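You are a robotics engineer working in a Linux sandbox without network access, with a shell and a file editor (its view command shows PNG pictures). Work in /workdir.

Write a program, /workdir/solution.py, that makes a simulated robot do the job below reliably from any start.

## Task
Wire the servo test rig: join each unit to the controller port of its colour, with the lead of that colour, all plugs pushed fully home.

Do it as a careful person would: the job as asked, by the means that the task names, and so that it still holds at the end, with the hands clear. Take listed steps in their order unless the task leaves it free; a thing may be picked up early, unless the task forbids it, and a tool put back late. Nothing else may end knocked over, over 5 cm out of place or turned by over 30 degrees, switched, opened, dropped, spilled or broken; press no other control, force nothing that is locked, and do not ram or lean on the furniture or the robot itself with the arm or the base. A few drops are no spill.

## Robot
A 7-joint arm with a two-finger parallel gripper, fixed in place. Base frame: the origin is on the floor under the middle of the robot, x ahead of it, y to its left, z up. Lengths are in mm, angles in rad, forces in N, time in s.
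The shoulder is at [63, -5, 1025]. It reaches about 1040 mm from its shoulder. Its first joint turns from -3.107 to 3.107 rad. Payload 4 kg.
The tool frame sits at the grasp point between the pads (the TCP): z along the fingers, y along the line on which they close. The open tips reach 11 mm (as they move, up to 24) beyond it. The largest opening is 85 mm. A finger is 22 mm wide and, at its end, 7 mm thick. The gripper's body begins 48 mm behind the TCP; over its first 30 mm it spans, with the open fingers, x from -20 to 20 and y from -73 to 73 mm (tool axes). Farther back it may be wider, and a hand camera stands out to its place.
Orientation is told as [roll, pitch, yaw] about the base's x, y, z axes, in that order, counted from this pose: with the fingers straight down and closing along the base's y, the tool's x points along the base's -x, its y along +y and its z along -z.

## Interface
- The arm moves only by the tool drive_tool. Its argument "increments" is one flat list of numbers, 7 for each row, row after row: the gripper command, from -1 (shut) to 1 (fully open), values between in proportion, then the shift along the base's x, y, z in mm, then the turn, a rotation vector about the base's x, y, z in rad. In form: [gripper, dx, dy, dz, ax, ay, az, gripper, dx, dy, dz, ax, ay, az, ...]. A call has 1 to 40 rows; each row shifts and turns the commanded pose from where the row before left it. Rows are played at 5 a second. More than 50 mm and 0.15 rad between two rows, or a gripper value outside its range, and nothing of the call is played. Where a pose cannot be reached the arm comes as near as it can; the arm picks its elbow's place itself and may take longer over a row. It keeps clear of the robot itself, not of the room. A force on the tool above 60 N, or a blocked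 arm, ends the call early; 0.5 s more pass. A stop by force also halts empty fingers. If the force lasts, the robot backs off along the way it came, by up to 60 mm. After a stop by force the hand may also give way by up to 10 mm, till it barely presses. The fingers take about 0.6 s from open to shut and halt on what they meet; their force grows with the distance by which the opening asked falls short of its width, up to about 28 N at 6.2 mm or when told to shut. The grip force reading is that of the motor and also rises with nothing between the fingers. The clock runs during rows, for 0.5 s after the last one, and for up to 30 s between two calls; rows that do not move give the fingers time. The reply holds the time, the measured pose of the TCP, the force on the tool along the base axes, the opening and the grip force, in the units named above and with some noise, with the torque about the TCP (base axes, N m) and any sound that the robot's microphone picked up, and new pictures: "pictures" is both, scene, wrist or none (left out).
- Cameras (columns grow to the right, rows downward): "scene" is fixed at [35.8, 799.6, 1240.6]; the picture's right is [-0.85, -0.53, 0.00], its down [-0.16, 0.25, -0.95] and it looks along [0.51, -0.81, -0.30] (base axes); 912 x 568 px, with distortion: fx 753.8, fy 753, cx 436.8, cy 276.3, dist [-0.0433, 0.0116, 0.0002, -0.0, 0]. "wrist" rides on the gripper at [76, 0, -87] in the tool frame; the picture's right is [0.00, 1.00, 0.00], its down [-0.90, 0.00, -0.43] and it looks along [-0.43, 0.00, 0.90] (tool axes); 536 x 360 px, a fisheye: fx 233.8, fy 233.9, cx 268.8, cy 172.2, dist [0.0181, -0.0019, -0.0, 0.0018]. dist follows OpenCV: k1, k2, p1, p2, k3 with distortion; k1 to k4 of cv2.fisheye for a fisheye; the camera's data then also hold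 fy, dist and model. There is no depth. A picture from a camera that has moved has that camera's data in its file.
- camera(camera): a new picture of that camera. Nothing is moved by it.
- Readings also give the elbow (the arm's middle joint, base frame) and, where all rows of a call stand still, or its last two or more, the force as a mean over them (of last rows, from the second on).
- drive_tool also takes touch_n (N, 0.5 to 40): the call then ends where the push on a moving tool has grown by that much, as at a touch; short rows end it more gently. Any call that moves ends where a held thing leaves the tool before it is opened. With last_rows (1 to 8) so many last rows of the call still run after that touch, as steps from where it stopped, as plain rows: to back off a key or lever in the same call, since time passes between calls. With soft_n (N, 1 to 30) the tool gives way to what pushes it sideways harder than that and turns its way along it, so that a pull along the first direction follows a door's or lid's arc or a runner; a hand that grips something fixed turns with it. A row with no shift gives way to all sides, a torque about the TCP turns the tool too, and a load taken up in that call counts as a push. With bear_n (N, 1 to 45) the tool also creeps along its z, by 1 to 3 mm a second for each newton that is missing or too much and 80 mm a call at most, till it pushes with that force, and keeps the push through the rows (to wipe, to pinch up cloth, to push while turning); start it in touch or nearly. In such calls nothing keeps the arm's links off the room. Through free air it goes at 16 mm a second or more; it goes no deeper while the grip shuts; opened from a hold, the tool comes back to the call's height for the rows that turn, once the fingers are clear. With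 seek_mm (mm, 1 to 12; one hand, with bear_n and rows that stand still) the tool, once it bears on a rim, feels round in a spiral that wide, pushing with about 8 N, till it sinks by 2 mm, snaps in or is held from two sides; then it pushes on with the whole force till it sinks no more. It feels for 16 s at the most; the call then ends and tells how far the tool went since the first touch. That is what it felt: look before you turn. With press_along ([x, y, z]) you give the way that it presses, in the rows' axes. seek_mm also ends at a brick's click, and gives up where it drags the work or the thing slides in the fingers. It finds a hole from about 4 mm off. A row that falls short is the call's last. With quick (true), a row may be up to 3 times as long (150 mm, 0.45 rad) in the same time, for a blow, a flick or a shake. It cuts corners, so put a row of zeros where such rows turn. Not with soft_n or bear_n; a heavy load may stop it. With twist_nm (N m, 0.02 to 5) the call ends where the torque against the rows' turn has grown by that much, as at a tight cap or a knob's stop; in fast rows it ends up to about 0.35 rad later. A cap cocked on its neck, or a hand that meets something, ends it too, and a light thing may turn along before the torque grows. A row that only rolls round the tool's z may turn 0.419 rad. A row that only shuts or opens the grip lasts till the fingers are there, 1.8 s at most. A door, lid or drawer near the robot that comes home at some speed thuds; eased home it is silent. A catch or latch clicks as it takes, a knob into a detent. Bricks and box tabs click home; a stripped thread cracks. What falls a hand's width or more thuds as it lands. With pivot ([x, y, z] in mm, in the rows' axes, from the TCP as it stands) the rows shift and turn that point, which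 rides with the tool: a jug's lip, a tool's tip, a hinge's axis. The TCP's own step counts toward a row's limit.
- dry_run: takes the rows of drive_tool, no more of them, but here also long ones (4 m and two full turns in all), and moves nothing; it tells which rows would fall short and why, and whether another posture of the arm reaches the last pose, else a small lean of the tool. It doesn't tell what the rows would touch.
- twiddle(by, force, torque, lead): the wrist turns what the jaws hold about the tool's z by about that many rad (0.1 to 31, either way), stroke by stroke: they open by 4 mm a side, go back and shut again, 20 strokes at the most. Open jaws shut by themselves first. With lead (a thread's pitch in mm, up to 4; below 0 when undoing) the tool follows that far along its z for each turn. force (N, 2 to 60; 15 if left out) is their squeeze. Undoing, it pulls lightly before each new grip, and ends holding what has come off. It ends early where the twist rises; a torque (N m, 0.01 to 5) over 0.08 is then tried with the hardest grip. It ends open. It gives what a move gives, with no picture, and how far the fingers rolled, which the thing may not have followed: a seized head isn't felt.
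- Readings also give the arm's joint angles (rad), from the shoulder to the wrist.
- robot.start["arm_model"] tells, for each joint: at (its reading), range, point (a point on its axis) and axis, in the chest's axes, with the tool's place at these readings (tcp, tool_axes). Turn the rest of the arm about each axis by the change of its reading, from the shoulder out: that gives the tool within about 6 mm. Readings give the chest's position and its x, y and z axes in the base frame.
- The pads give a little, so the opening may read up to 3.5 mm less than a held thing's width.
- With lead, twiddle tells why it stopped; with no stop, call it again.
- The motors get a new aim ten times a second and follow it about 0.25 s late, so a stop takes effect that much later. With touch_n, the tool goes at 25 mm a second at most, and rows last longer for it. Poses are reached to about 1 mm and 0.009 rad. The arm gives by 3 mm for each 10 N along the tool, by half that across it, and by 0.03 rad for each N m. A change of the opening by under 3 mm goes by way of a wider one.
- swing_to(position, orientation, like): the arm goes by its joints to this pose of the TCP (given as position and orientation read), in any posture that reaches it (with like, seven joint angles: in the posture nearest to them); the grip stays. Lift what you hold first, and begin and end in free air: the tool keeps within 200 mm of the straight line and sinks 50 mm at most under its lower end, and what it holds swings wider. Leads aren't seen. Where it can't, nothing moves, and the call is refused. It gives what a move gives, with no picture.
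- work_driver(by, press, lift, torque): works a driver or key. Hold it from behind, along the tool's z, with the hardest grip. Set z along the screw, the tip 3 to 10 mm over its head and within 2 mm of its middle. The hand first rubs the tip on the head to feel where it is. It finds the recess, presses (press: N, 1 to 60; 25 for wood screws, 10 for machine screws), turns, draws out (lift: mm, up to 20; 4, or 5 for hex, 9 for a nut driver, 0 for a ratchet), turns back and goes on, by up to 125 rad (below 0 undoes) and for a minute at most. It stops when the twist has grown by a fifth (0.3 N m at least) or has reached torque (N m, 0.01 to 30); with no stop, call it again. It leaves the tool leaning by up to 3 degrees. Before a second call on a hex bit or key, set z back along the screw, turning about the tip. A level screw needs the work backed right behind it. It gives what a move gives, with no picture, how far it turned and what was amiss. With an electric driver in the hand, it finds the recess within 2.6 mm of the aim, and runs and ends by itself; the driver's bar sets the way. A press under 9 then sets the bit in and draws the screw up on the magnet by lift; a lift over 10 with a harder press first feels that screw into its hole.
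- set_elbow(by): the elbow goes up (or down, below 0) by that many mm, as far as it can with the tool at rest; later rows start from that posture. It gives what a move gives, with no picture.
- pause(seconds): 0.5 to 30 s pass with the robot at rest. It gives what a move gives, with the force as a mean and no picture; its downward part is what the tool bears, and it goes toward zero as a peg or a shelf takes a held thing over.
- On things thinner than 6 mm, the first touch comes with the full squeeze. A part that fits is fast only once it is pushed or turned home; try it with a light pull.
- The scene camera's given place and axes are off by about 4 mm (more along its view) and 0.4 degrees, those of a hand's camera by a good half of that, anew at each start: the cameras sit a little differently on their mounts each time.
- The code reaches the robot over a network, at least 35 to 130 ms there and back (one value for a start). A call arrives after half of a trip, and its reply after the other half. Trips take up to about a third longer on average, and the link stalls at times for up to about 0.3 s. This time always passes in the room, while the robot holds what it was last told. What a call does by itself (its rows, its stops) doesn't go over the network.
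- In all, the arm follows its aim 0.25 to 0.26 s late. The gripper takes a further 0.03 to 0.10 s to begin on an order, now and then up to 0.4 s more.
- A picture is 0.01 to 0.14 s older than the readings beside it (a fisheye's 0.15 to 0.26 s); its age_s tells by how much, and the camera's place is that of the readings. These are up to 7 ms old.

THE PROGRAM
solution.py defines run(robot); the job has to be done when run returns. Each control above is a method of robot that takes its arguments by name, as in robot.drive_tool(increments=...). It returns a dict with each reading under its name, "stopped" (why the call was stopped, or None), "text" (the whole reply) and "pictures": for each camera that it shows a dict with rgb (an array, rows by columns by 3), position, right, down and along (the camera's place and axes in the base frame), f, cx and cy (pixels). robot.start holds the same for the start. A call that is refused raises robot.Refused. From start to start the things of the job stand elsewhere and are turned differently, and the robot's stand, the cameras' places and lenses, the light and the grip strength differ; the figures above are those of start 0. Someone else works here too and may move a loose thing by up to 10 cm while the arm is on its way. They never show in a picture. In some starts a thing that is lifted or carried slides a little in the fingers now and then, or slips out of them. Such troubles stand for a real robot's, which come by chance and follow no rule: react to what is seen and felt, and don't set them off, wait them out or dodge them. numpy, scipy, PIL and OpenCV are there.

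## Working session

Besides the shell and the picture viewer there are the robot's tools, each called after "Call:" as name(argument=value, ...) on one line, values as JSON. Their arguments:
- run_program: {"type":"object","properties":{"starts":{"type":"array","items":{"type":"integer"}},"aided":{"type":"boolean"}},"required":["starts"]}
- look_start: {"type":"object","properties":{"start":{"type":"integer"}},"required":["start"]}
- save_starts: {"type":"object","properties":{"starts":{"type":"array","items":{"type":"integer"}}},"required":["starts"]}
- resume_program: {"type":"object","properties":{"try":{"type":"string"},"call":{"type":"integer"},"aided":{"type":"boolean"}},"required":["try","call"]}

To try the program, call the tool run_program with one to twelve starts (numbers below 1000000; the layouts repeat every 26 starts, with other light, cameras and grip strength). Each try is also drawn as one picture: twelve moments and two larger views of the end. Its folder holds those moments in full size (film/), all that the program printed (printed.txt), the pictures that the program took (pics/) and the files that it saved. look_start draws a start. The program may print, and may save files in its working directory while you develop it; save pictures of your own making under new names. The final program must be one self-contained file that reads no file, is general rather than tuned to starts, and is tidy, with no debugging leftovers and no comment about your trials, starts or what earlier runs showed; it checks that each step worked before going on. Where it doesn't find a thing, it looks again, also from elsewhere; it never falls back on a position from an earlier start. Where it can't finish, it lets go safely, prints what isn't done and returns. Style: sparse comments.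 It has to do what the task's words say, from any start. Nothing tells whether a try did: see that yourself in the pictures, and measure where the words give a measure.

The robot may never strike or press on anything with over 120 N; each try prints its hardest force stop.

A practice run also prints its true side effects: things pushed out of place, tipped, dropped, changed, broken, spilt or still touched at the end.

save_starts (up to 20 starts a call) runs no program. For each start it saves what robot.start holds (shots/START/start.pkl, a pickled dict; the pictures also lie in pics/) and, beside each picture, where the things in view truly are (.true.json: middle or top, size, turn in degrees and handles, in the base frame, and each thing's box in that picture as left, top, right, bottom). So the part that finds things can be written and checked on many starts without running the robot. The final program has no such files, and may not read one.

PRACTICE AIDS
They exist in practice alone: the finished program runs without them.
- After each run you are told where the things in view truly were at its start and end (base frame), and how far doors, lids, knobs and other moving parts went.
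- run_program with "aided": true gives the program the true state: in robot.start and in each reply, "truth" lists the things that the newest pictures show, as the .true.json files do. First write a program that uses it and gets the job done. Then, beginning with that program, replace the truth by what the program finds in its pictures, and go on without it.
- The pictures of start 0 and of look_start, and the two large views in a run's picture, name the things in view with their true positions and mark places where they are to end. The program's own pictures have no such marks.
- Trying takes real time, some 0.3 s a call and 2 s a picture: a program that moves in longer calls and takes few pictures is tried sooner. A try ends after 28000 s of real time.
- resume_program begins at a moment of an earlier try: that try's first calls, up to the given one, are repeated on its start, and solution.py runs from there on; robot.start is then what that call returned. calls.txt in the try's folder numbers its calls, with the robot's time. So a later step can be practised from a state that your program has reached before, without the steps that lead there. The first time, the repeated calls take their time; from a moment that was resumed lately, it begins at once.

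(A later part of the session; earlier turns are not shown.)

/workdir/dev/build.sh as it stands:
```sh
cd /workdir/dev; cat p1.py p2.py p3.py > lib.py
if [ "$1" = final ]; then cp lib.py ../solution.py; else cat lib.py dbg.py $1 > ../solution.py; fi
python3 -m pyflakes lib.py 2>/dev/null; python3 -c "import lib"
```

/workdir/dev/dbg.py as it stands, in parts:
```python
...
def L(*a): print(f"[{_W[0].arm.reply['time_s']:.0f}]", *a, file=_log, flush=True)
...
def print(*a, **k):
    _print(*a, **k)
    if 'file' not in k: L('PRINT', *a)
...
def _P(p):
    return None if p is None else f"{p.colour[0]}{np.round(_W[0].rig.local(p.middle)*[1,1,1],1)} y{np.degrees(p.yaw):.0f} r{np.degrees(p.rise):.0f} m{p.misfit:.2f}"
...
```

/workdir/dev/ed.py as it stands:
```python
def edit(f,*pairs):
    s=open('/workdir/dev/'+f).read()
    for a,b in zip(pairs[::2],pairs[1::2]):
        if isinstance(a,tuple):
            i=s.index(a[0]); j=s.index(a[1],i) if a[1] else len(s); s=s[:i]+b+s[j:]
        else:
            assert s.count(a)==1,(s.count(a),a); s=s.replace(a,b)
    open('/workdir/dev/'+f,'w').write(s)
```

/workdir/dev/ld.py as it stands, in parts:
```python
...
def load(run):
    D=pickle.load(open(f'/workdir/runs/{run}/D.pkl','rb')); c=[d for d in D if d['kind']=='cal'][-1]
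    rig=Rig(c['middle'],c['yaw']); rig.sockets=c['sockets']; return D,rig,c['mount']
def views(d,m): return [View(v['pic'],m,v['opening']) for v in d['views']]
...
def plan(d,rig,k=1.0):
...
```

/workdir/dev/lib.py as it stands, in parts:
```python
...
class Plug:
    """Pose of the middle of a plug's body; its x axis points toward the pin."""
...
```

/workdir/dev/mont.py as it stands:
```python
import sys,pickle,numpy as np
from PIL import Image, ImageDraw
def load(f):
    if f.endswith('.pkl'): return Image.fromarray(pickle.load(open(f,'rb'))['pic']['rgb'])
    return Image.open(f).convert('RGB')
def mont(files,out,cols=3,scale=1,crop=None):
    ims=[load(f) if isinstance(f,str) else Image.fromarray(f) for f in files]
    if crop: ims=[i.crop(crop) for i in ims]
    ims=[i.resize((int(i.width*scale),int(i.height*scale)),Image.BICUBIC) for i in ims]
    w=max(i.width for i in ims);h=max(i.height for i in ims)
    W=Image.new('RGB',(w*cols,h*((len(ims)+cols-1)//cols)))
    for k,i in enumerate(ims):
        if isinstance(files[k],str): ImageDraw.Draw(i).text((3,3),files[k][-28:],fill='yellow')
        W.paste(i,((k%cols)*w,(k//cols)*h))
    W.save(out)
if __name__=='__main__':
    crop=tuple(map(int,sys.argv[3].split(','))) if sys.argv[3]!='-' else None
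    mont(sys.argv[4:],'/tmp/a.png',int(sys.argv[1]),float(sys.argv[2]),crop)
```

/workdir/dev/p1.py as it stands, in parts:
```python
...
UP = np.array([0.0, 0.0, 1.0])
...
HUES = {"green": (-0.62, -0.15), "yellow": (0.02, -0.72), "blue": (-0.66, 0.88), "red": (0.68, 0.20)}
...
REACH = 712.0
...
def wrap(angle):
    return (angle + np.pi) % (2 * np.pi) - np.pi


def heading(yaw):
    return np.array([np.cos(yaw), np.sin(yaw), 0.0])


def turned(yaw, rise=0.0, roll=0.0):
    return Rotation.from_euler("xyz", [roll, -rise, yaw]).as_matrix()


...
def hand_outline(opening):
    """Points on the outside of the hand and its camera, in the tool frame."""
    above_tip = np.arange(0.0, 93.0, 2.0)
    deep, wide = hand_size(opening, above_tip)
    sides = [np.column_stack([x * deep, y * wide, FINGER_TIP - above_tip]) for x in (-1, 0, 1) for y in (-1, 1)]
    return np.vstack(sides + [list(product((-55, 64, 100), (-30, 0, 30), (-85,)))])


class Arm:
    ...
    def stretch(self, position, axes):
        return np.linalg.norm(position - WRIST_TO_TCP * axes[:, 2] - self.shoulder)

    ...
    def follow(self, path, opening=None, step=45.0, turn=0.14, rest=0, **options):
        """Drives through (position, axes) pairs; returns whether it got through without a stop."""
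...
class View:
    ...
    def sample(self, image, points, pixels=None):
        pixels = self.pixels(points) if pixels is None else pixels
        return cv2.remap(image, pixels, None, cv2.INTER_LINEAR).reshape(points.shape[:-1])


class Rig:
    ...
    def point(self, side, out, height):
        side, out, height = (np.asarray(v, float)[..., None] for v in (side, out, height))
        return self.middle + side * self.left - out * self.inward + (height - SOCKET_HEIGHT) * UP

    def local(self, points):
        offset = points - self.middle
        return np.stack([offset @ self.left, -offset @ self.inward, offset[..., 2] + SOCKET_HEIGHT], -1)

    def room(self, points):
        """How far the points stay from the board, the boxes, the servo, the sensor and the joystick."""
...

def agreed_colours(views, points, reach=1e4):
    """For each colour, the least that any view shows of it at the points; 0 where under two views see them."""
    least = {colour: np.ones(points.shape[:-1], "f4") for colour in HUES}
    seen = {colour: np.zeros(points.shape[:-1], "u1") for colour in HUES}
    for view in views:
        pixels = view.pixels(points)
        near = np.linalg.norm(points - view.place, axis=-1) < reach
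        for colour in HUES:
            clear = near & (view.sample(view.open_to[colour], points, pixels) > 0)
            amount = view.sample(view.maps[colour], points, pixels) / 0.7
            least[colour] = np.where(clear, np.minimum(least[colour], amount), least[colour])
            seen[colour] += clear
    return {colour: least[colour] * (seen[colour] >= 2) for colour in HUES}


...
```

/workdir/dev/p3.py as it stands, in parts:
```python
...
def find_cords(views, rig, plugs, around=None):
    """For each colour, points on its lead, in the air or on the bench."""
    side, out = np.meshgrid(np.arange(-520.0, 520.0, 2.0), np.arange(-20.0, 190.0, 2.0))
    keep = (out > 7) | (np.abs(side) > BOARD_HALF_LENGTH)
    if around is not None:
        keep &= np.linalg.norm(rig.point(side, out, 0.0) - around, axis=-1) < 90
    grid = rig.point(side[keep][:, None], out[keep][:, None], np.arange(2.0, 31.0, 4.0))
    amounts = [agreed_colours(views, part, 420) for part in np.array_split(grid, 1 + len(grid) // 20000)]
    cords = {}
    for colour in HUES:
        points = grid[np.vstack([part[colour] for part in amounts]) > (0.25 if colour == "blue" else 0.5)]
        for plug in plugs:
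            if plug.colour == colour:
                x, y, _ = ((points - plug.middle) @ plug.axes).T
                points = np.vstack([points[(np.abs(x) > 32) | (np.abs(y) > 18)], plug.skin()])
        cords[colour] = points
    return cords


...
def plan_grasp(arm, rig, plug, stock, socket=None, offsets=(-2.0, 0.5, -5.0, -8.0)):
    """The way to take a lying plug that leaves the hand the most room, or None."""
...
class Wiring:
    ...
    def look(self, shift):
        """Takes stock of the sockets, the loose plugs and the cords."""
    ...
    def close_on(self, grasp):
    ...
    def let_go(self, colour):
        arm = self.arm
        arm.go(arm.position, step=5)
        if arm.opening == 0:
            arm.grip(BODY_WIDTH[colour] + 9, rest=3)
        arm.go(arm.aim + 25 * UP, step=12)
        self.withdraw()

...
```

```bash
cd /workdir; grep -B6 -A3 "push ('blue', 'unit') 9.0" runs/010_start14/log.txt | cut -c1-230; echo; grep -B5 -A3 "push ('green', 'unit') 13.3" runs/010_start18/log.txt | cut -c1-230; echo;  grep -B5 -A3 "push ('blue', 'port') 10.0:0,-0,0 9.1" runs/009_start10/log.txt | cut -c1-230; echo; grep -h "push ('blue" runs/010_*/log.txt | awk 'NR%2==1' | cut -c1-150 | head -30
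```

```text
[306]   grasp b[-253.    72.     6.5] y-70 r0 m0.00 open 24.0 lean 0.0 room -1.5 back 0 roll 0.00 at [-2.   0.  22.1]
[314] inspect b[-253.    72.     6.5] y-70 r0 m0.00 -> [('b[-251.    72.6    7.2] y-65 r3 m0.15', 'err [0.5 0.8 1.2] yaw -0 tilt 90'), ('b[-251.3   72.3    6.5] y-65 r-0 m0.12', 'err [0.9 0.8 0.5] yaw 0 tilt 90')]
[314]   grasp b[-251.3   72.3    6.5] y-65 r-0 m0.12 open 24.0 lean 0.0 room -1.5 back 0 roll -0.00 at [-2.   0.  22.1]
[324]   closed 17.3 [-0.4 -1.1 -1. ]
[324]   held [-1.2  0.  21.1] off 0.2 misfit 0.14 err [ 0.9 -0.  -1.5] yaw 0 tilt 96 w 17.3 F [-0.1 -0.1 -0.1] z 877.6
[328]   held [-1.5  0.  21.1] off 0.2 misfit 0.18 err [ 1.9  0.5 -1.8] yaw 1 tilt 96 w 17.3 F [ 0.1 -0.1 -0.6] z 900.3
[341]   push ('blue', 'unit') 9.0:-0,-0,-0 7.7:-6,1,1 7.7:-6,-1,-1 7.6:-11,1,-0 yz [ 0.3 -0.2]
[349]   push ('blue', 'unit') 8.9:-1,-0,0 8.0:-6,0,1 7.9:-9,0,1 yz [0.7 0.8]
[357]   push ('blue', 'unit') 9.2:0,-0,-0 6.1:-3,0,1 yz [-0.2 -3.7]
[362]   push ('blue', 'unit') 3.7:-11,2,3 -0.3:-10,-0,0 -0.6:-16,2,4 yz [ 0.3 -2.9]

[392] inspect g[291.   44.    6.5] y60 r0 m0.00 -> [('g[290.8  44.3   7.2] y63 r-2 m0.09', 'err [-0.2 -0.5 -0.1] yaw -0 tilt 90'), ('g[291.6  43.9   6.5] y63 r-0 m0.07', 'err [ 0.6 -0.5 -0.6] yaw 0 tilt 90')]
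[392]   grasp g[291.6  43.9   6.5] y63 r-0 m0.07 open 24.0 lean 0.0 room 5.7 back 0 roll -0.08 at [-2.   0.  20.1]
[400]   closed 12.7 [ 0.7 -1.1 -0.1]
[400]   held [-2.6  0.  19.9] off -0.9 misfit 0.11 err [ 1.1 -0.5  0.4] yaw -0 tilt 90 w 12.7 F [0.1 0.2 0.2] z 876.3
[404]   held [-1.7  0.  19.9] off -0.0 misfit 0.08 err [ 0.  -0.1  0.3] yaw -0 tilt 90 w 12.7 F [-0.1 -0.2 -0.5] z 900.2
[414]   push ('green', 'unit') 13.3:-1,-0,1 12.8:-8,-3,3 yz [ 0.5 -0.2]
[420]   push ('green', 'unit') 13.5:-1,0,-0 10.1:-4,-1,-2 yz [-0.4  0.6]
[426]   push ('green', 'unit') 6.1:-6,-2,-2 4.4:-12,-2,1 0.4:-10,-2,-0 0.4:-18,-3,0 yz [-0.1  0.8]
[440] LOOK gaps {'gp': -0.8, 'yp': 0.5, 'bp': -0.1, 'rp': -0.8, 'gu': -1.1, 'yu': -0.1, 'bu': 0.1, 'ru': -0.5} q [-0.02, 0.76, 0.96, 1.22, 2.46, -1.39, 0.91]

[157]   grasp b[-96.  107.    6.5] y90 r0 m0.00 open 28.0 lean 0.0 room 5.7 back 0 roll -0.08 at [ 0.5  0.1 20.3]
[166] inspect b[-96.  107.    6.5] y90 r0 m0.00 -> [('b[-97.8 107.5   9.1] y88 r-2 m0.21', 'err [0.5 0.1 2.8] yaw -2 tilt 90'), ('b[-96.8 108.3   6.5] y90 r-0 m0.10', 'err [1.6 0.9 0.3] yaw 0 tilt 90')]
[166]   grasp b[-96.8 108.3   6.5] y90 r-0 m0.10 open 24.0 lean 0.0 room 6.2 back 0 roll -0.00 at [ 0.5  0.  19.5]
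[174]   held [ 1.7 -0.  19.7] off -0.8 misfit 0.17 err [ 1.6  0.2 -0.7] yaw 0 tilt 90 w 16.7 F [-0.1  0.3  0.4] z 876.0
[180]   held [ 2.4  0.  19.7] off 0.1 misfit 0.18 err [ 0.7  0.3 -0. ] yaw -1 tilt 90 w 17.3 F [ 0.3 -0.1 -0.3] z 897.7
[186]   push ('blue', 'port') 10.0:0,-0,0 9.1:-9,1,1 yz [0.  0.7]
[197]   push ('blue', 'port') 10.1:-0,0,-0 7.1:-4,-0,0 6.0:-7,-0,-0 yz [-1.3  1. ]
[201]   push ('blue', 'port') 2.3:-10,0,-0 0.5:-14,2,1 0.5:-19,2,1 yz [-1.5  0.8]
[217] LOOK gaps {'yp': -1.2, 'yu': -0.7, 'bp': -1.6} q [0.67, 0.95, 0.91, 0.75, 2.45, -1.55, -0.1]

[212]   push ('blue', 'port') 9.4:0,-0,0 6.0:-4,-0,-2 yz [-0.2 -0.1]
[262]   push ('blue', 'unit') 8.9:-1,-0,-0 7.1:-5,1,0 5.4:-9,2,1 yz [-0.9  0.2]
[92]   push ('blue', 'port') 8.3:-0,-0,0 6.7:-3,1,-2 yz [ 0.2 -0.5]
[341]   push ('blue', 'unit') 9.0:-0,-0,-0 7.7:-6,1,1 7.7:-6,-1,-1 7.6:-11,1,-0 yz [ 0.3 -0.2]
[357]   push ('blue', 'unit') 9.2:0,-0,-0 6.1:-3,0,1 yz [-0.2 -3.7]
[187]   push ('blue', 'port') 10.0:0,-0,-0 6.3:-5,-1,1 yz [-0.  0.]
[237]   push ('blue', 'unit') 9.3:-0,-0,-0 6.4:-6,1,0 yz [ 0.2 -1. ]
[238]   push ('blue', 'port') 9.5:0,0,0 6.9:-5,-1,1 yz [-0.1  0.1]
[380]   push ('blue', 'unit') 9.1:0,-0,0 6.6:-8,0,1 yz [0.2 0. ]
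[181]   push ('blue', 'port') 8.7:0,-0,0 6.1:-5,0,1 yz [0.5 0. ]
[229]   push ('blue', 'unit') 9.9:0,0,0 6.3:-5,2,1 yz [0.2 0.6]
[175]   push ('blue', 'port') 8.7:-1,-0,1 6.6:-6,-0,2 yz [ 0.3 -0.1]
[224]   push ('blue', 'unit') 9.8:0,0,0 6.4:-5,0,-0 yz [-0.2 -0.2]
[83]   push ('blue', 'port') 9.6:0,-0,0 6.8:-3,0,1 yz [-0. -0.]
[130]   push ('blue', 'unit') 9.2:-0,0,-0 5.8:-4,0,1 yz [ 0.5 -0.2]
[180]   push ('blue', 'port') 8.7:-1,-0,-1 6.0:-7,-1,0 yz [0.3 0.1]
[277]   push ('blue', 'unit') 9.5:0,-0,-0 6.0:-6,-0,-0 yz [0.2 0.2]
[136]   push ('blue', 'port') 8.6:-0,-0,-2 8.1:-8,-1,1 8.0:-12,-0,2 yz [ 2.  -0.6]
[155]   push ('blue', 'port') 9.0:-0,-0,0 6.0:-5,1,5 yz [ 0.  -1.1]
[255]   push ('blue', 'unit') 9.2:-0,-0,-0 5.9:-5,3,-0 yz [-0.6  0.7]
[87]   push ('blue', 'port') 9.7:-0,0,0 7.0:-4,0,1 yz [0.1 0.1]
[135]   push ('blue', 'unit') 9.2:-0,0,0 6.4:-6,1,2 yz [-0.   0.1]
[283]   push ('blue', 'port') 9.6:0,-0,1 6.0:-4,0,2 yz [-0.3 -0.1]
[330]   push ('blue', 'unit') 9.1:0,0,-0 5.8:-3,1,1 yz [-0.6  0.4]
[81]   push ('blue', 'port') 8.5:-1,1,0 6.5:-5,1,1 yz [ 0.2 -0.1]
[128]   push ('blue', 'unit') 8.8:0,-0,0 6.0:-6,1,-1 yz [ 0.4 -0.3]
```

```bash
cd /workdir/dev; python3 - <<'E'
from ld import *
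D,rig,m=load('010_start22')
d=[d for d in D if d['kind']=='look'][4]
V=views(d,m)
ims=[v.rgb for v in V[1:4]]+[np.dstack([np.clip(v.maps['blue']*400,0,255).astype('u1')]*2+[v.open_to['blue']*80]) for v in V[1:4]]
mont(ims,'/tmp/a.png',3)
E
```

```text
(no output)
```

View /tmp/a.png

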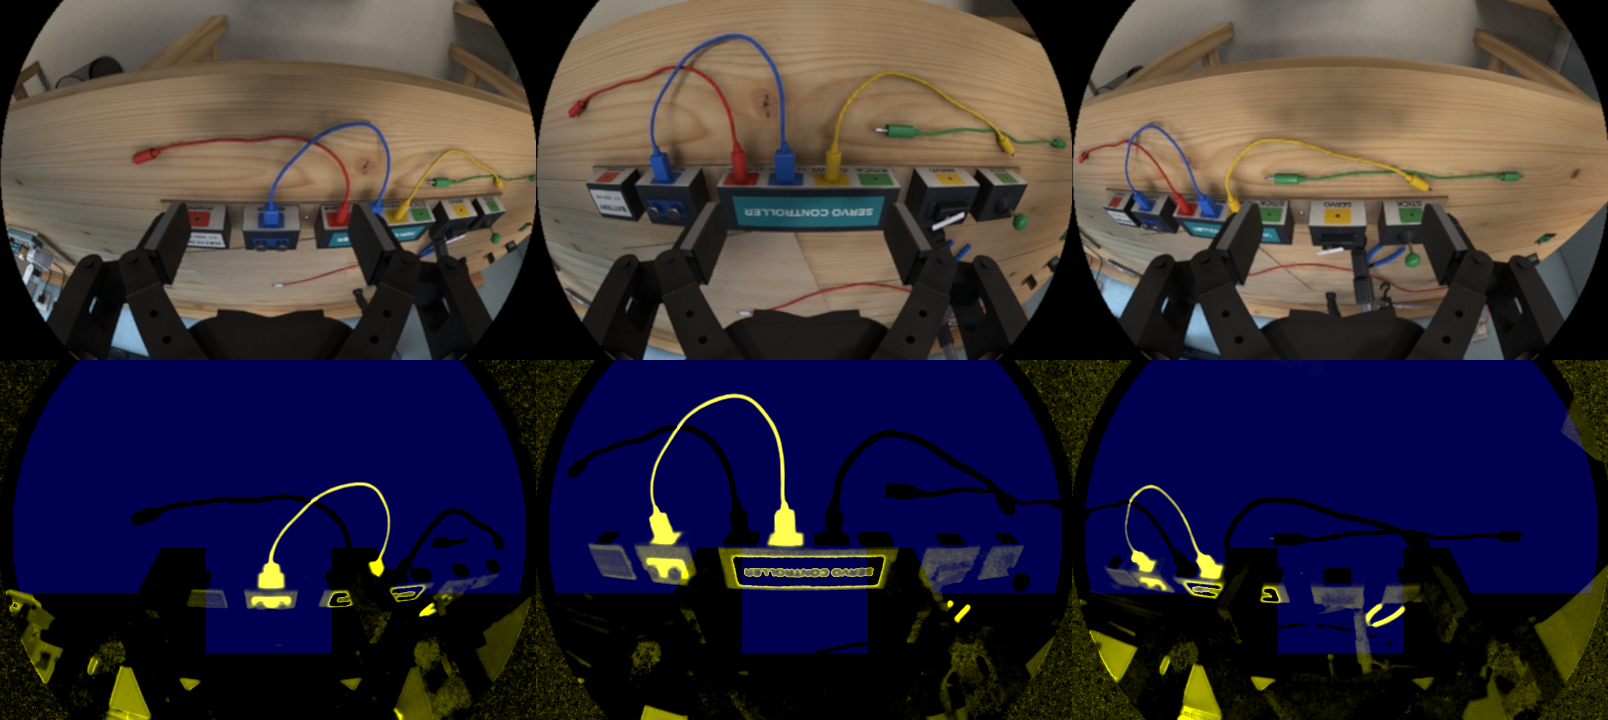

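```bash
cd /workdir/dev; python3 - <<'E'
from ld import *
D,rig,m=load('010_start22')
d=[d for d in D if d['kind']=='look'][4]
V=views(d,m)
for out in (50,70,90,110,130):
    side,h=np.meshgrid(np.arange(-50,5,1.0),np.arange(0,60,1.0))
    P=rig.point(side,out,h)
    A=agreed_colours(V,P,420)['blue']; k=np.unravel_index(A.argmax(),A.shape)
    print(out,side[k],h[k],A.max().round(2),[ (round(float(v.sample(v.maps['blue'],P)[k]),2),int(np.linalg.norm(v.place-P[k]))) for v in V])
E
```

```text
50 -22.0 28.0 0.19 [(0.14, 341), (0.57, 278), (0.77, 194), (0.41, 300), (0.18, 373)]
70 -22.0 24.0 0.24 [(0.17, 339), (0.41, 267), (0.75, 192), (0.36, 290), (0.19, 372)]
90 -26.0 19.0 0.26 [(0.18, 337), (0.47, 256), (0.79, 194), (0.47, 285), (0.21, 376)]
110 -36.0 13.0 0.17 [(0.12, 331), (0.42, 244), (0.61, 200), (0.12, 285), (0.09, 387)]
130 -50.0 0.0 0.0 [(0.0, 328), (0.0, 238), (0.0, 216), (0.0, 295), (0.07, 405)]
```

```bash
cd /workdir/dev; python3 - <<'E'
from ed import edit
edit('p1.py','''def agreed_colours(views, points, reach=1e4):
    """For each colour, the least that any view shows of it at the points; 0 where under two views see them."""''',
'''def agreed_colours(views, points, reach=1e4, fading=1e4):
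    """For each colour, the least that any view shows of it at the points; 0 where under two views see them.

    Views count up to 'reach' away. Thin things pale with distance, which is made up for beyond 'fading'.
    """''',
'''        near = np.linalg.norm(points - view.place, axis=-1) < reach
        for colour in HUES:
            clear = near & (view.sample(view.open_to[colour], points, pixels) > 0)
            amount = view.sample(view.maps[colour], points, pixels) / 0.7
''','''        distance = np.linalg.norm(points - view.place, axis=-1)
        gain = np.maximum(distance / fading, 1) ** 2 / 0.7
        for colour in HUES:
            clear = (distance < reach) & (view.sample(view.open_to[colour], points, pixels) > 0)
            amount = view.sample(view.maps[colour], points, pixels) * gain
''')
edit('p3.py','agreed_colours(views, part, 420) for','agreed_colours(views, part, 420, 240) for')
E
sh build.sh; python3 - <<'E'
from ld import *
import time
ims=[]
for run,k in (('010_start22',4),('010_start6',6),('010_start14',5),('010_start19',5),('010_start25',3),('009_start7',4),('009_start12',6)):
    D,rig,m=load(run)
    d=[d for d in D if d['kind']=='look'][k]
    ims.append(plan(d,rig,.8)); t=time.time()
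    ims.append(plan(dict(d,cords=find_cords(views(d,m),rig,[Plug(**p) for p in d['loose']])),rig,.8))
print(time.time()-t)
mont(ims,'/tmp/a.png',2)
E
```

```text
1.442265510559082
```

View /tmp/a.png

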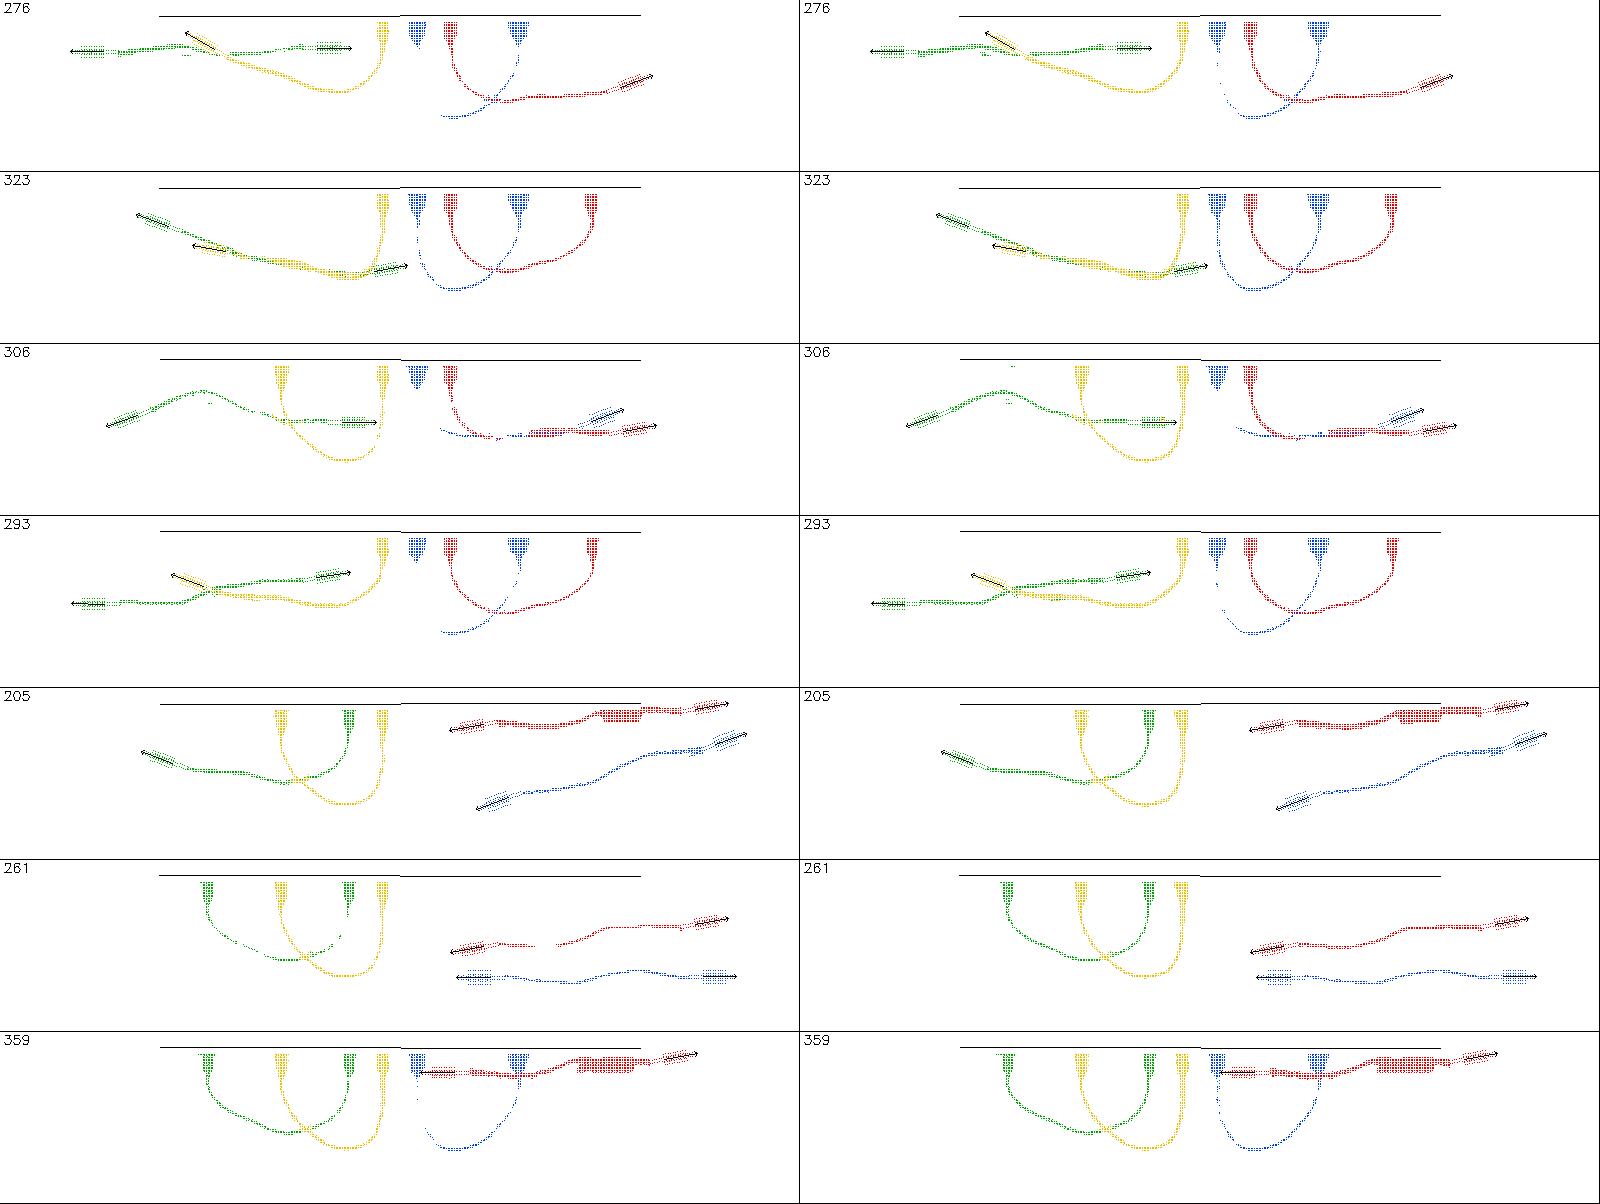

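```bash
cd /workdir/dev; python3 - <<'E'
from ed import edit
edit('p3.py','np.arange(2.0, 31.0, 4.0))','np.arange(2.0, 31.0, 2.0))')
E
sh build.sh; python3 - <<'E'
from ld import *
import time
ims=[]
for run,k in (('010_start22',4),('010_start6',6),('010_start14',5),('010_start19',5),('010_start25',3),('009_start12',6)):
    D,rig,m=load(run)
    d=[d for d in D if d['kind']=='look'][k]
    t=time.time(); c=find_cords(views(d,m),rig,[Plug(**p) for p in d['loose']])
    ims.append(plan(dict(d,cords=c),rig,.8)); print({k:(len(v),len(d['cords'][k])) for k,v in c.items()},time.time()-t)
mont(ims,'/tmp/a.png',2)
E
```

```text
{'green': (936, 466), 'yellow': (1275, 642), 'blue': (1312, 641), 'red': (1046, 519)} 2.030971050262451
{'green': (976, 536), 'yellow': (1644, 837), 'blue': (1477, 735), 'red': (1372, 643)} 1.7754931449890137
{'green': (785, 411), 'yellow': (1434, 597), 'blue': (978, 515), 'red': (1484, 687)} 1.613706350326538
{'green': (1144, 552), 'yellow': (1581, 767), 'blue': (1373, 660), 'red': (1347, 600)} 1.7712903022766113
{'green': (1079, 537), 'yellow': (1479, 665), 'blue': (892, 534), 'red': (1840, 907)} 1.8611087799072266
{'green': (1172, 543), 'yellow': (1533, 690), 'blue': (1279, 633), 'red': (2120, 1088)} 1.8186733722686768
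```

View /tmp/a.png

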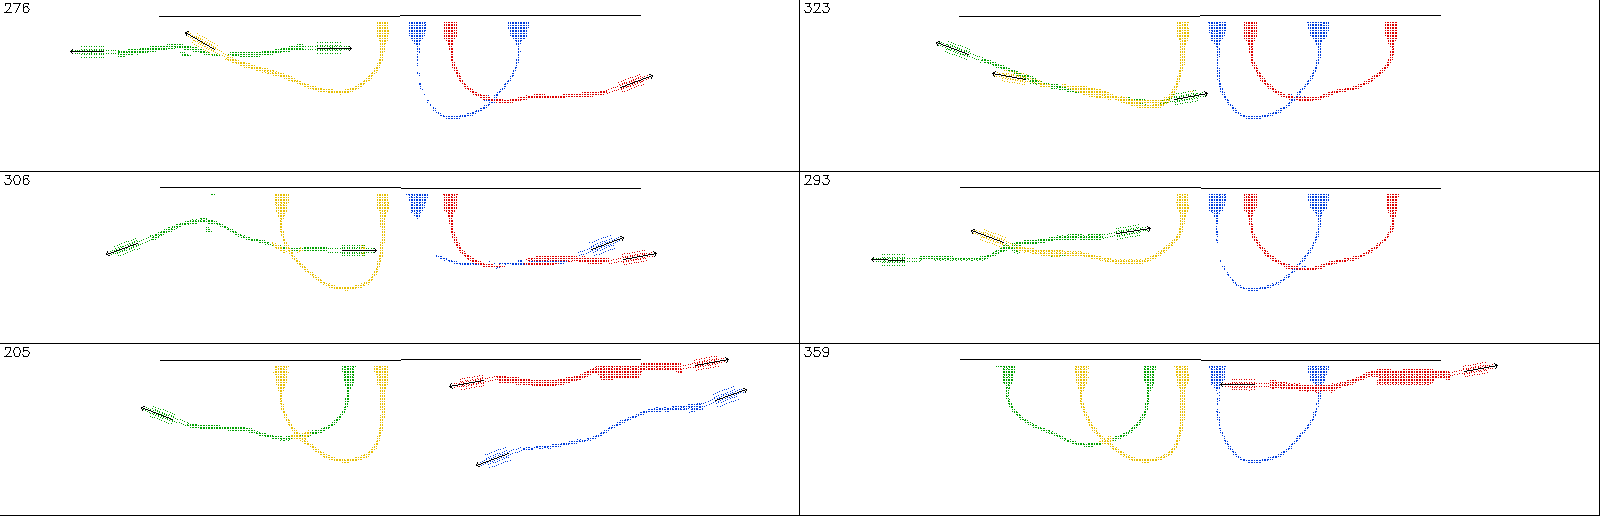

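```bash
cd /workdir/dev; python3 - <<'E'
from ed import edit
edit('p3.py','(0.25 if colour == "blue" else 0.5)','(0.2 if colour == "blue" else 0.5)')
E
cat > faults.py <<'E'

# ---------------- development only: injected faults ----------------
_rng = [None]; _n = [0]; _fault = [None]
_w_init = Wiring.__init__
def _fi(s, robot):
    _w_init(s, robot)
    _rng[0] = np.random.default_rng(int(robot.start['pictures']['wrist']['rgb'].astype(int).sum()) + SEED)
    drive = robot.drive_tool
    class R:
        def __getattr__(self, k): return getattr(robot, k)
        def drive_tool(self, increments, **k):
            if _fault[0] == 'drop!':
                _fault[0] = None; rows = np.array(increments).reshape(-1, 7)
                a = _rng[0].integers(2, max(len(rows) - 4, 3)); rows[a:a + 4, 0] = -0.2
                increments = rows.ravel().tolist(); L('FAULT drop at row', a, 'of', len(rows))
            return drive(increments=increments, **k)
    s.arm.robot = R()
Wiring.__init__ = _fi
_connect = Wiring.connect
def _fc(s, plug, grasp, key):
    r = _rng[0]; _fault[0] = None
    if _n[0] < MAXF and r.random() < PF:
        _n[0] += 1; _fault[0] = str(r.choice(KINDS))
    if _fault[0] == 'stale':
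        by = r.uniform(4, 40) * heading(r.uniform(0, 7)); L('FAULT stale', by)
        if s.rig.room(grasp.position + by + hand_outline(grasp.opening) @ grasp.axes.T) > 0:
            plug = replace(plug, middle=plug.middle + by); grasp = replace(grasp, position=grasp.position + by)
    return _connect(s, plug, grasp, key)
Wiring.connect = _fc
_carry = Wiring.carry
def _fcarry(s, held, grasp, key):
    r = _rng[0]
    if _fault[0] == 'drop': _fault[0] = 'drop!'
    if _fault[0] == 'slide':
        by = np.array([r.uniform(-5, 5), 0, r.uniform(-3, 3)]); lean = r.uniform(-0.12, 0.12)
        held.middle += by; held.lean += lean; L('FAULT slide', by, round(lean, 2))
    return _carry(s, held, grasp, key)
Wiring.carry = _fcarry
_push2 = Wiring.push
def _fpush(s, limit, bias, *e):
    if _fault[0] == 'short' and limit > 10:
        _fault[0] = None; L('FAULT short'); return _push2(s, 6.0, bias, *e)
    return _push2(s, limit, bias, *e)
Wiring.push = _fpush
_survey = Wiring.survey
def _fsurvey(s):
    _survey(s); r = _rng[0]; rig = s.rig
    for _ in range(SCRAMBLE):
        st = s.look(0.0)
        for _ in range(200):
            p = st.loose[r.integers(len(st.loose))]
            by = r.uniform(40, 100) * heading(r.uniform(0, 7)); to = replace(p, middle=p.middle + by, yaw=p.yaw + r.uniform(-.5, .5))
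            side, out, _ = rig.local(to.middle)
            far = max(np.linalg.norm(to.middle - o.middle) for o in st.loose if o.colour == p.colour and o is not p) if sum(o.colour == p.colour for o in st.loose) > 1 else 0
            if 25 < out < 145 and abs(side) < 450 and far < 330 and abs(wrap(to.yaw - rig.yaw)) < 2.3:
                g = plan_grasp(s.arm, rig, p, st, offsets=(-2.0,))
                if g is None: continue
                axes = turned(to.yaw - p.yaw) @ g.axes; end = g.position + by
                if rig.room(end + hand_outline(24.0) @ axes.T) > 2 and s.arm.stretch(end, axes) < REACH: break
        L('FAULT scramble', _P(p), '->', _P(to))
        s.close_on(g); s.arm.follow([(g.position + 25 * UP, g.axes), (end + 25 * UP, axes), (end + 8 * UP, axes)], step=12); s.let_go(p.colour)
Wiring.survey = _fsurvey
E
echo 'SEED=0; MAXF=4; PF=0.5; KINDS=["drop","drop","stale","slide","short"]; SCRAMBLE=0' > f1.py; sh build.sh "faults.py f1.py"
```

```text
(no output)
```

Call:
run_program(starts=[100001,100002,100003,100004,100005,100006,100007,100008], aided=true)

```text
start 100001: the program ran to its end; ended at 545 s after 275 calls; force stops 0; side effects: none; picture: runs/011_start100001/film.png
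truly, at the start (base frame, mm): green lead middle [591.0, 324.0, 853.0]; green plug middle [586.0, 472.0, 856.0], turned 2.0 degrees; green plug middle [594.0, 174.0, 856.0], turned 2.0 degrees; yellow lead middle [545.0, 287.0, 853.0]; yellow plug middle [541.0, 436.0, 856.0], turned 2.0 degrees; yellow plug middle [550.0, 138.0, 856.0], turned 2.0 degrees; blue lead middle [534.0, -113.0, 853.0]; blue plug middle [530.0, 33.0, 856.0], turned 1.0 degrees; blue plug middle [538.0, -259.0, 856.0], turned 1.0 degrees; red lead middle [589.0, -70.0, 853.0]; red plug middle [589.0, 76.0, 856.0], turned 0.0 degrees; red plug middle [590.0, -217.0, 856.0], turned 0.0 degrees
truly, at the end (base frame, mm): green lead middle [584.0, 239.0, 869.0]; green plug middle [652.0, 330.0, 880.0], turned -90.0 degrees; green plug middle [652.0, 153.0, 880.0], turned 90.0 degrees; yellow lead middle [575.0, 170.0, 869.0]; yellow plug middle [652.0, 238.0, 880.0], turned -90.0 degrees; yellow plug middle [652.0, 111.0, 880.0], turned 90.0 degrees; blue lead middle [574.0, 10.0, 871.0]; blue plug middle [649.0, 69.0, 880.0], turned -90.0 degrees; blue plug middle [649.0, -58.0, 880.0], turned 90.0 degrees; red lead middle [584.0, -59.0, 871.0]; red plug middle [650.0, 27.0, 880.0], turned -90.0 degrees; red plug middle [650.0, -150.0, 880.0], turned 90.0 degrees; wire cutters middle [853.0, 302.0, 855.0], turned -21.0 degrees; wire cutters handle middle [852.0, 334.0, 856.0], turned to -0.0 degrees (shut 0.0, open 22.0)
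truly, parts that move: wire cutters handle turns from 0 (shut) to 22 (open) degrees: -0 at the start, -0 to -0 on the way, -0 at the end
the yellow plug has slipped
the yellow plug stops 6.5 mm short
the green plug has slipped
All four leads are plugged in.

start 100002: the program ran to its end; ended at 651 s after 320 calls; force stops 0; side effects: none; picture: runs/011_start100002/film.png
truly, at the start (base frame, mm): green lead middle [514.0, 229.0, 855.0]; green plug middle [544.0, 375.0, 856.0], turned -9.0 degrees; green plug middle [483.0, 84.0, 856.0], turned -8.0 degrees; yellow lead middle [519.0, 301.0, 853.0]; yellow plug middle [518.0, 450.0, 856.0], turned -1.0 degrees; yellow plug middle [521.0, 152.0, 856.0], turned -1.0 degrees; blue lead middle [462.0, -176.0, 853.0]; blue plug middle [460.0, -29.0, 856.0], turned 1.0 degrees; blue plug middle [463.0, -322.0, 856.0], turned 1.0 degrees; red lead middle [518.0, -138.0, 853.0]; red plug middle [516.0, 9.0, 856.0], turned 1.0 degrees; red plug middle [522.0, -285.0, 856.0], turned 1.0 degrees
truly, at the end (base frame, mm): green lead middle [484.0, 195.0, 874.0]; green plug middle [552.0, 280.0, 880.0], turned 90.0 degrees; green plug middle [552.0, 103.0, 880.0], turned -90.0 degrees; yellow lead middle [474.0, 122.0, 868.0]; yellow plug middle [552.0, 188.0, 880.0], turned -90.0 degrees; yellow plug middle [552.0, 61.0, 880.0], turned 90.0 degrees; blue lead middle [474.0, -40.0, 869.0]; blue plug middle [549.0, 19.0, 880.0], turned -90.0 degrees; blue plug middle [549.0, -108.0, 880.0], turned 90.0 degrees; red lead middle [484.0, -109.0, 869.0]; red plug middle [550.0, -23.0, 880.0], turned -90.0 degrees; red plug middle [550.0, -200.0, 880.0], turned 90.0 degrees
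truly, parts that move: wire cutters handle turns from 0 (shut) to 22 (open) degrees: -0 at the start, -0 to -0 on the way, -0 at the end
something is in the way of the fingers
the yellow plug has slipped
moving the yellow plug into the open
the green plug stops 6.4 mm short
moving the yellow plug into the open
the yellow plug stops 6.1 mm short
All four leads are plugged in.

start 100003: the program ran to its end; ended at 628 s after 312 calls; force stops 0; side effects: none; picture: runs/011_start100003/film.png
truly, at the start (base frame, mm): green lead middle [613.0, 275.0, 853.0]; green plug middle [603.0, 424.0, 856.0], turned 4.0 degrees; green plug middle [622.0, 126.0, 856.0], turned 4.0 degrees; yellow lead middle [542.0, 304.0, 853.0]; yellow plug middle [552.0, 453.0, 856.0], turned -4.0 degrees; yellow plug middle [534.0, 155.0, 856.0], turned -4.0 degrees; blue lead middle [537.0, -154.0, 853.0]; blue plug middle [537.0, -8.0, 856.0], turned 0.0 degrees; blue plug middle [538.0, -301.0, 856.0], turned 0.0 degrees; red lead middle [588.0, -145.0, 853.0]; red plug middle [572.0, 1.0, 856.0], turned 6.0 degrees; red plug middle [604.0, -291.0, 856.0], turned 6.0 degrees
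truly, at the end (base frame, mm): green lead middle [584.0, 238.0, 870.0]; green plug middle [652.0, 330.0, 880.0], turned -90.0 degrees; green plug middle [652.0, 153.0, 880.0], turned 90.0 degrees; yellow lead middle [574.0, 170.0, 870.0]; yellow plug middle [652.0, 238.0, 880.0], turned -90.0 degrees; yellow plug middle [652.0, 111.0, 880.0], turned 90.0 degrees; blue lead middle [574.0, 10.0, 870.0]; blue plug middle [649.0, 69.0, 880.0], turned -90.0 degrees; blue plug middle [649.0, -58.0, 880.0], turned 90.0 degrees; red lead middle [584.0, -59.0, 870.0]; red plug middle [650.0, 27.0, 880.0], turned -90.0 degrees; red plug middle [650.0, -150.0, 880.0], turned 90.0 degrees; wire cutters middle [853.0, 302.0, 855.0], turned -21.0 degrees; wire cutters handle middle [852.0, 334.0, 856.0], turned to -0.0 degrees (shut 0.0, open 22.0)
truly, parts that move: wire cutters handle turns from 0 (shut) to 22 (open) degrees: -0 at the start, -0 to -0 on the way, -0 at the end
the yellow plug has slipped
the blue plug has slipped
the blue plug does not sit right in the fingers
the blue plug does not sit right in the fingers
moving the blue plug into the open
All four leads are plugged in.

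start 100004: the program ran to its end; ended at 990 s after 464 calls; force stops 0; side effects: none; picture: runs/011_start100004/film.png
truly, at the start (base frame, mm): green lead middle [625.0, 284.0, 853.0]; green plug middle [642.0, 432.0, 856.0], turned -7.0 degrees; green plug middle [607.0, 136.0, 856.0], turned -7.0 degrees; yellow lead middle [529.0, 274.0, 853.0]; yellow plug middle [533.0, 423.0, 856.0], turned -1.0 degrees; yellow plug middle [526.0, 125.0, 856.0], turned -1.0 degrees; blue lead middle [557.0, -148.0, 853.0]; blue plug middle [556.0, -2.0, 856.0], turned 0.0 degrees; blue plug middle [558.0, -295.0, 856.0], turned 0.0 degrees; red lead middle [610.0, -141.0, 853.0]; red plug middle [624.0, 5.0, 856.0], turned -5.0 degrees; red plug middle [597.0, -287.0, 856.0], turned -5.0 degrees
truly, at the end (base frame, mm): green lead middle [583.0, 189.0, 872.0]; green plug middle [652.0, 280.0, 880.0], turned -90.0 degrees; green plug middle [652.0, 103.0, 880.0], turned 90.0 degrees; yellow lead middle [575.0, 119.0, 868.0]; yellow plug middle [652.0, 188.0, 880.0], turned -90.0 degrees; yellow plug middle [652.0, 61.0, 880.0], turned 90.0 degrees; blue lead middle [574.0, -40.0, 870.0]; blue plug middle [649.0, 19.0, 880.0], turned -90.0 degrees; blue plug middle [649.0, -108.0, 880.0], turned 90.0 degrees; red lead middle [584.0, -109.0, 871.0]; red plug middle [650.0, -23.0, 880.0], turned -90.0 degrees; red plug middle [650.0, -200.0, 880.0], turned 90.0 degrees
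truly, parts that move: wire cutters handle turns from 0 (shut) to 22 (open) degrees: -0 at the start, -0 to -0 on the way, -0 at the end
the yellow plug has slipped
the yellow plug stops 6.2 mm short
moving the yellow plug into the open
the yellow plug has slipped
the red plug has slipped
moving the red plug into the open
moving the red plug into the open
moving the blue plug into the open
something is in the way of the fingers
moving the green plug into the open
moving the blue plug into the open
moving the blue plug into the open
moving the green plug into the open
moving the green plug into the open
the green plug does not sit right in the fingers
the green plug does not sit right in the fingers
moving the green plug into the open
All four leads are plugged in.

start 100005: the program ran to its end; ended at 34 s after 11 calls; force stops 0; side effects: none; picture: runs/011_start100005/film.png
truly, at the start (base frame, mm): green lead middle [552.0, 255.0, 853.0]; green plug middle [534.0, 403.0, 856.0], turned 6.0 degrees; green plug middle [567.0, 107.0, 856.0], turned 6.0 degrees; yellow lead middle [492.0, 282.0, 853.0]; yellow plug middle [485.0, 431.0, 856.0], turned 3.0 degrees; yellow plug middle [500.0, 133.0, 856.0], turned 3.0 degrees; blue lead middle [496.0, -126.0, 853.0]; blue plug middle [510.0, 20.0, 856.0], turned -5.0 degrees; blue plug middle [483.0, -272.0, 856.0], turned -5.0 degrees; red lead middle [576.0, -125.0, 853.0]; red plug middle [578.0, 22.0, 856.0], turned -1.0 degrees; red plug middle [575.0, -272.0, 856.0], turned -1.0 degrees
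truly, at the end (base frame, mm): green lead middle [552.0, 255.0, 853.0]; green plug middle [534.0, 403.0, 856.0], turned 6.0 degrees; green plug middle [567.0, 107.0, 856.0], turned 6.0 degrees; yellow lead middle [492.0, 282.0, 853.0]; yellow plug middle [485.0, 431.0, 856.0], turned 3.0 degrees; yellow plug middle [500.0, 133.0, 856.0], turned 3.0 degrees; blue lead middle [496.0, -126.0, 853.0]; blue plug middle [510.0, 20.0, 856.0], turned -5.0 degrees; blue plug middle [483.0, -272.0, 856.0], turned -5.0 degrees; red lead middle [576.0, -125.0, 853.0]; red plug middle [578.0, 22.0, 856.0], turned -1.0 degrees; red plug middle [575.0, -272.0, 856.0], turned -1.0 degrees
truly, parts that move: wire cutters handle turns from 0 (shut) to 22 (open) degrees: -0 at the start, -0 to -0 on the way, -0 at the end
Stopped: the rig is not found. Not plugged home: all sockets.

start 100006: the program ran to its end; ended at 815 s after 359 calls; force stops 0; side effects: none; picture: runs/011_start100006/film.png
truly, at the start (base frame, mm): green lead middle [664.0, 115.0, 853.0]; green plug middle [653.0, 264.0, 856.0], turned 4.0 degrees; green plug middle [673.0, -33.0, 856.0], turned 4.0 degrees; yellow lead middle [611.0, 155.0, 853.0]; yellow plug middle [596.0, 303.0, 856.0], turned 6.0 degrees; yellow plug middle [627.0, 7.0, 856.0], turned 6.0 degrees; blue lead middle [605.0, -303.0, 853.0]; blue plug middle [606.0, -156.0, 856.0], turned 0.0 degrees; blue plug middle [605.0, -449.0, 856.0], turned 0.0 degrees; red lead middle [640.0, -238.0, 853.0]; red plug middle [640.0, -92.0, 856.0], turned 0.0 degrees; red plug middle [640.0, -385.0, 856.0], turned 0.0 degrees
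truly, at the end (base frame, mm): green lead middle [634.0, 88.0, 871.0]; green plug middle [702.0, 180.0, 880.0], turned -90.0 degrees; green plug middle [702.0, 3.0, 880.0], turned 90.0 degrees; yellow lead middle [624.0, 19.0, 870.0]; yellow plug middle [702.0, 88.0, 880.0], turned -90.0 degrees; yellow plug middle [702.0, -39.0, 880.0], turned 90.0 degrees; blue lead middle [605.0, -303.0, 853.0]; blue plug middle [606.0, -156.0, 856.0], turned 0.0 degrees; blue plug middle [605.0, -449.0, 856.0], turned 0.0 degrees; red lead middle [623.0, -211.0, 863.0]; red plug middle [700.0, -123.0, 880.0], turned -90.0 degrees; red plug middle [628.0, -352.0, 857.0], turned 17.0 degrees
truly, parts that move: wire cutters handle turns from 0 (shut) to 22 (open) degrees: -0 at the start, -0 to -0 on the way, -0 at the end
something is in the way of the fingers
the yellow plug has slipped
the green plug has slipped
the green plug has slipped
moving the green plug into the open
moving the yellow plug into the open
no loose plug can be taken
no loose plug can be taken
no loose plug can be taken
no loose plug can be taken
no loose plug can be taken
no loose plug can be taken
no loose plug can be taken
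no loose plug can be taken
no loose plug can be taken
no loose plug can be taken
no loose plug can be taken
no loose plug can be taken
no loose plug can be taken
no loose plug can be taken
no loose plug can be taken
no loose plug can be taken
no loose plug can be taken
no loose plug can be taken
no loose plug can be taken
Stopped: too many setbacks. Not plugged home: blue port, blue unit, red unit.

start 100007: the program ran to its end; ended at 485 s after 236 calls; force stops 0; side effects: none; picture: runs/011_start100007/film.png
truly, at the start (base frame, mm): green lead middle [627.0, 187.0, 853.0]; green plug middle [618.0, 336.0, 856.0], turned 3.0 degrees; green plug middle [634.0, 38.0, 856.0], turned 3.0 degrees; yellow lead middle [572.0, 305.0, 853.0]; yellow plug middle [566.0, 454.0, 856.0], turned 2.0 degrees; yellow plug middle [578.0, 157.0, 856.0], turned 2.0 degrees; blue lead middle [543.0, -164.0, 853.0]; blue plug middle [534.0, -18.0, 856.0], turned 7.0 degrees; blue plug middle [543.0, -311.0, 856.0], turned -3.0 degrees; red lead middle [589.0, -67.0, 853.0]; red plug middle [542.0, 72.0, 856.0], turned 19.0 degrees; red plug middle [637.0, -205.0, 856.0], turned 19.0 degrees
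truly, at the end (base frame, mm): green lead middle [600.0, 225.0, 868.0]; green plug middle [652.0, 330.0, 880.0], turned 89.0 degrees; green plug middle [652.0, 153.0, 880.0], turned 90.0 degrees; yellow lead middle [579.0, 188.0, 865.0]; yellow plug middle [652.0, 238.0, 880.0], turned -90.0 degrees; yellow plug middle [652.0, 111.0, 880.0], turned 90.0 degrees; blue lead middle [574.0, 10.0, 870.0]; blue plug middle [650.0, 69.0, 880.0], turned -90.0 degrees; blue plug middle [650.0, -58.0, 880.0], turned 90.0 degrees; red lead middle [584.0, -58.0, 870.0]; red plug middle [650.0, 27.0, 880.0], turned -90.0 degrees; red plug middle [650.0, -150.0, 880.0], turned 90.0 degrees; wire cutters middle [853.0, 302.0, 855.0], turned -21.0 degrees; wire cutters handle middle [852.0, 334.0, 856.0], turned to -0.0 degrees (shut 0.0, open 22.0)
truly, parts that move: wire cutters handle turns from 0 (shut) to 22 (open) degrees: -0 at the start, -0 to -0 on the way, -0 at the end
something is in the way of the fingers
All four leads are plugged in.

start 100008: the program ran to its end; ended at 607 s after 310 calls; force stops 0; side effects: none; picture: runs/011_start100008/film.png
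truly, at the start (base frame, mm): green lead middle [513.0, 154.0, 853.0]; green plug middle [517.0, 303.0, 856.0], turned -2.0 degrees; green plug middle [507.0, 5.0, 856.0], turned -2.0 degrees; yellow lead middle [447.0, 168.0, 853.0]; yellow plug middle [449.0, 317.0, 856.0], turned -1.0 degrees; yellow plug middle [445.0, 19.0, 856.0], turned -1.0 degrees; blue lead middle [476.0, -270.0, 853.0]; blue plug middle [454.0, -126.0, 856.0], turned 9.0 degrees; blue plug middle [498.0, -415.0, 856.0], turned 9.0 degrees; red lead middle [540.0, -207.0, 853.0]; red plug middle [531.0, -61.0, 856.0], turned 4.0 degrees; red plug middle [550.0, -353.0, 856.0], turned 4.0 degrees
truly, at the end (base frame, mm): green lead middle [484.0, 139.0, 871.0]; green plug middle [552.0, 230.0, 880.0], turned -90.0 degrees; green plug middle [552.0, 53.0, 880.0], turned 90.0 degrees; yellow lead middle [475.0, 69.0, 870.0]; yellow plug middle [552.0, 138.0, 880.0], turned -90.0 degrees; yellow plug middle [552.0, 11.0, 880.0], turned 90.0 degrees; blue lead middle [474.0, -90.0, 871.0]; blue plug middle [549.0, -31.0, 881.0], turned -90.0 degrees; blue plug middle [550.0, -158.0, 880.0], turned 90.0 degrees; red lead middle [484.0, -159.0, 869.0]; red plug middle [550.0, -73.0, 880.0], turned -90.0 degrees; red plug middle [550.0, -250.0, 880.0], turned 90.0 degrees; wire cutters middle [753.0, 202.0, 855.0], turned -21.0 degrees; wire cutters handle middle [752.0, 234.0, 856.0], turned to -0.0 degrees (shut 0.0, open 22.0); camera tripod middle [905.0, 212.0, 1115.0], turned -39.0 degrees
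truly, parts that move: wire cutters handle turns from 0 (shut) to 22 (open) degrees: -0 at the start, -0 to -0 on the way, -0 at the end
the yellow plug has slipped
the yellow plug stops 6.1 mm short
moving the yellow plug into the open
the yellow plug stops 2.5 mm short
the blue plug does not sit right in the fingers
All four leads are plugged in.
```

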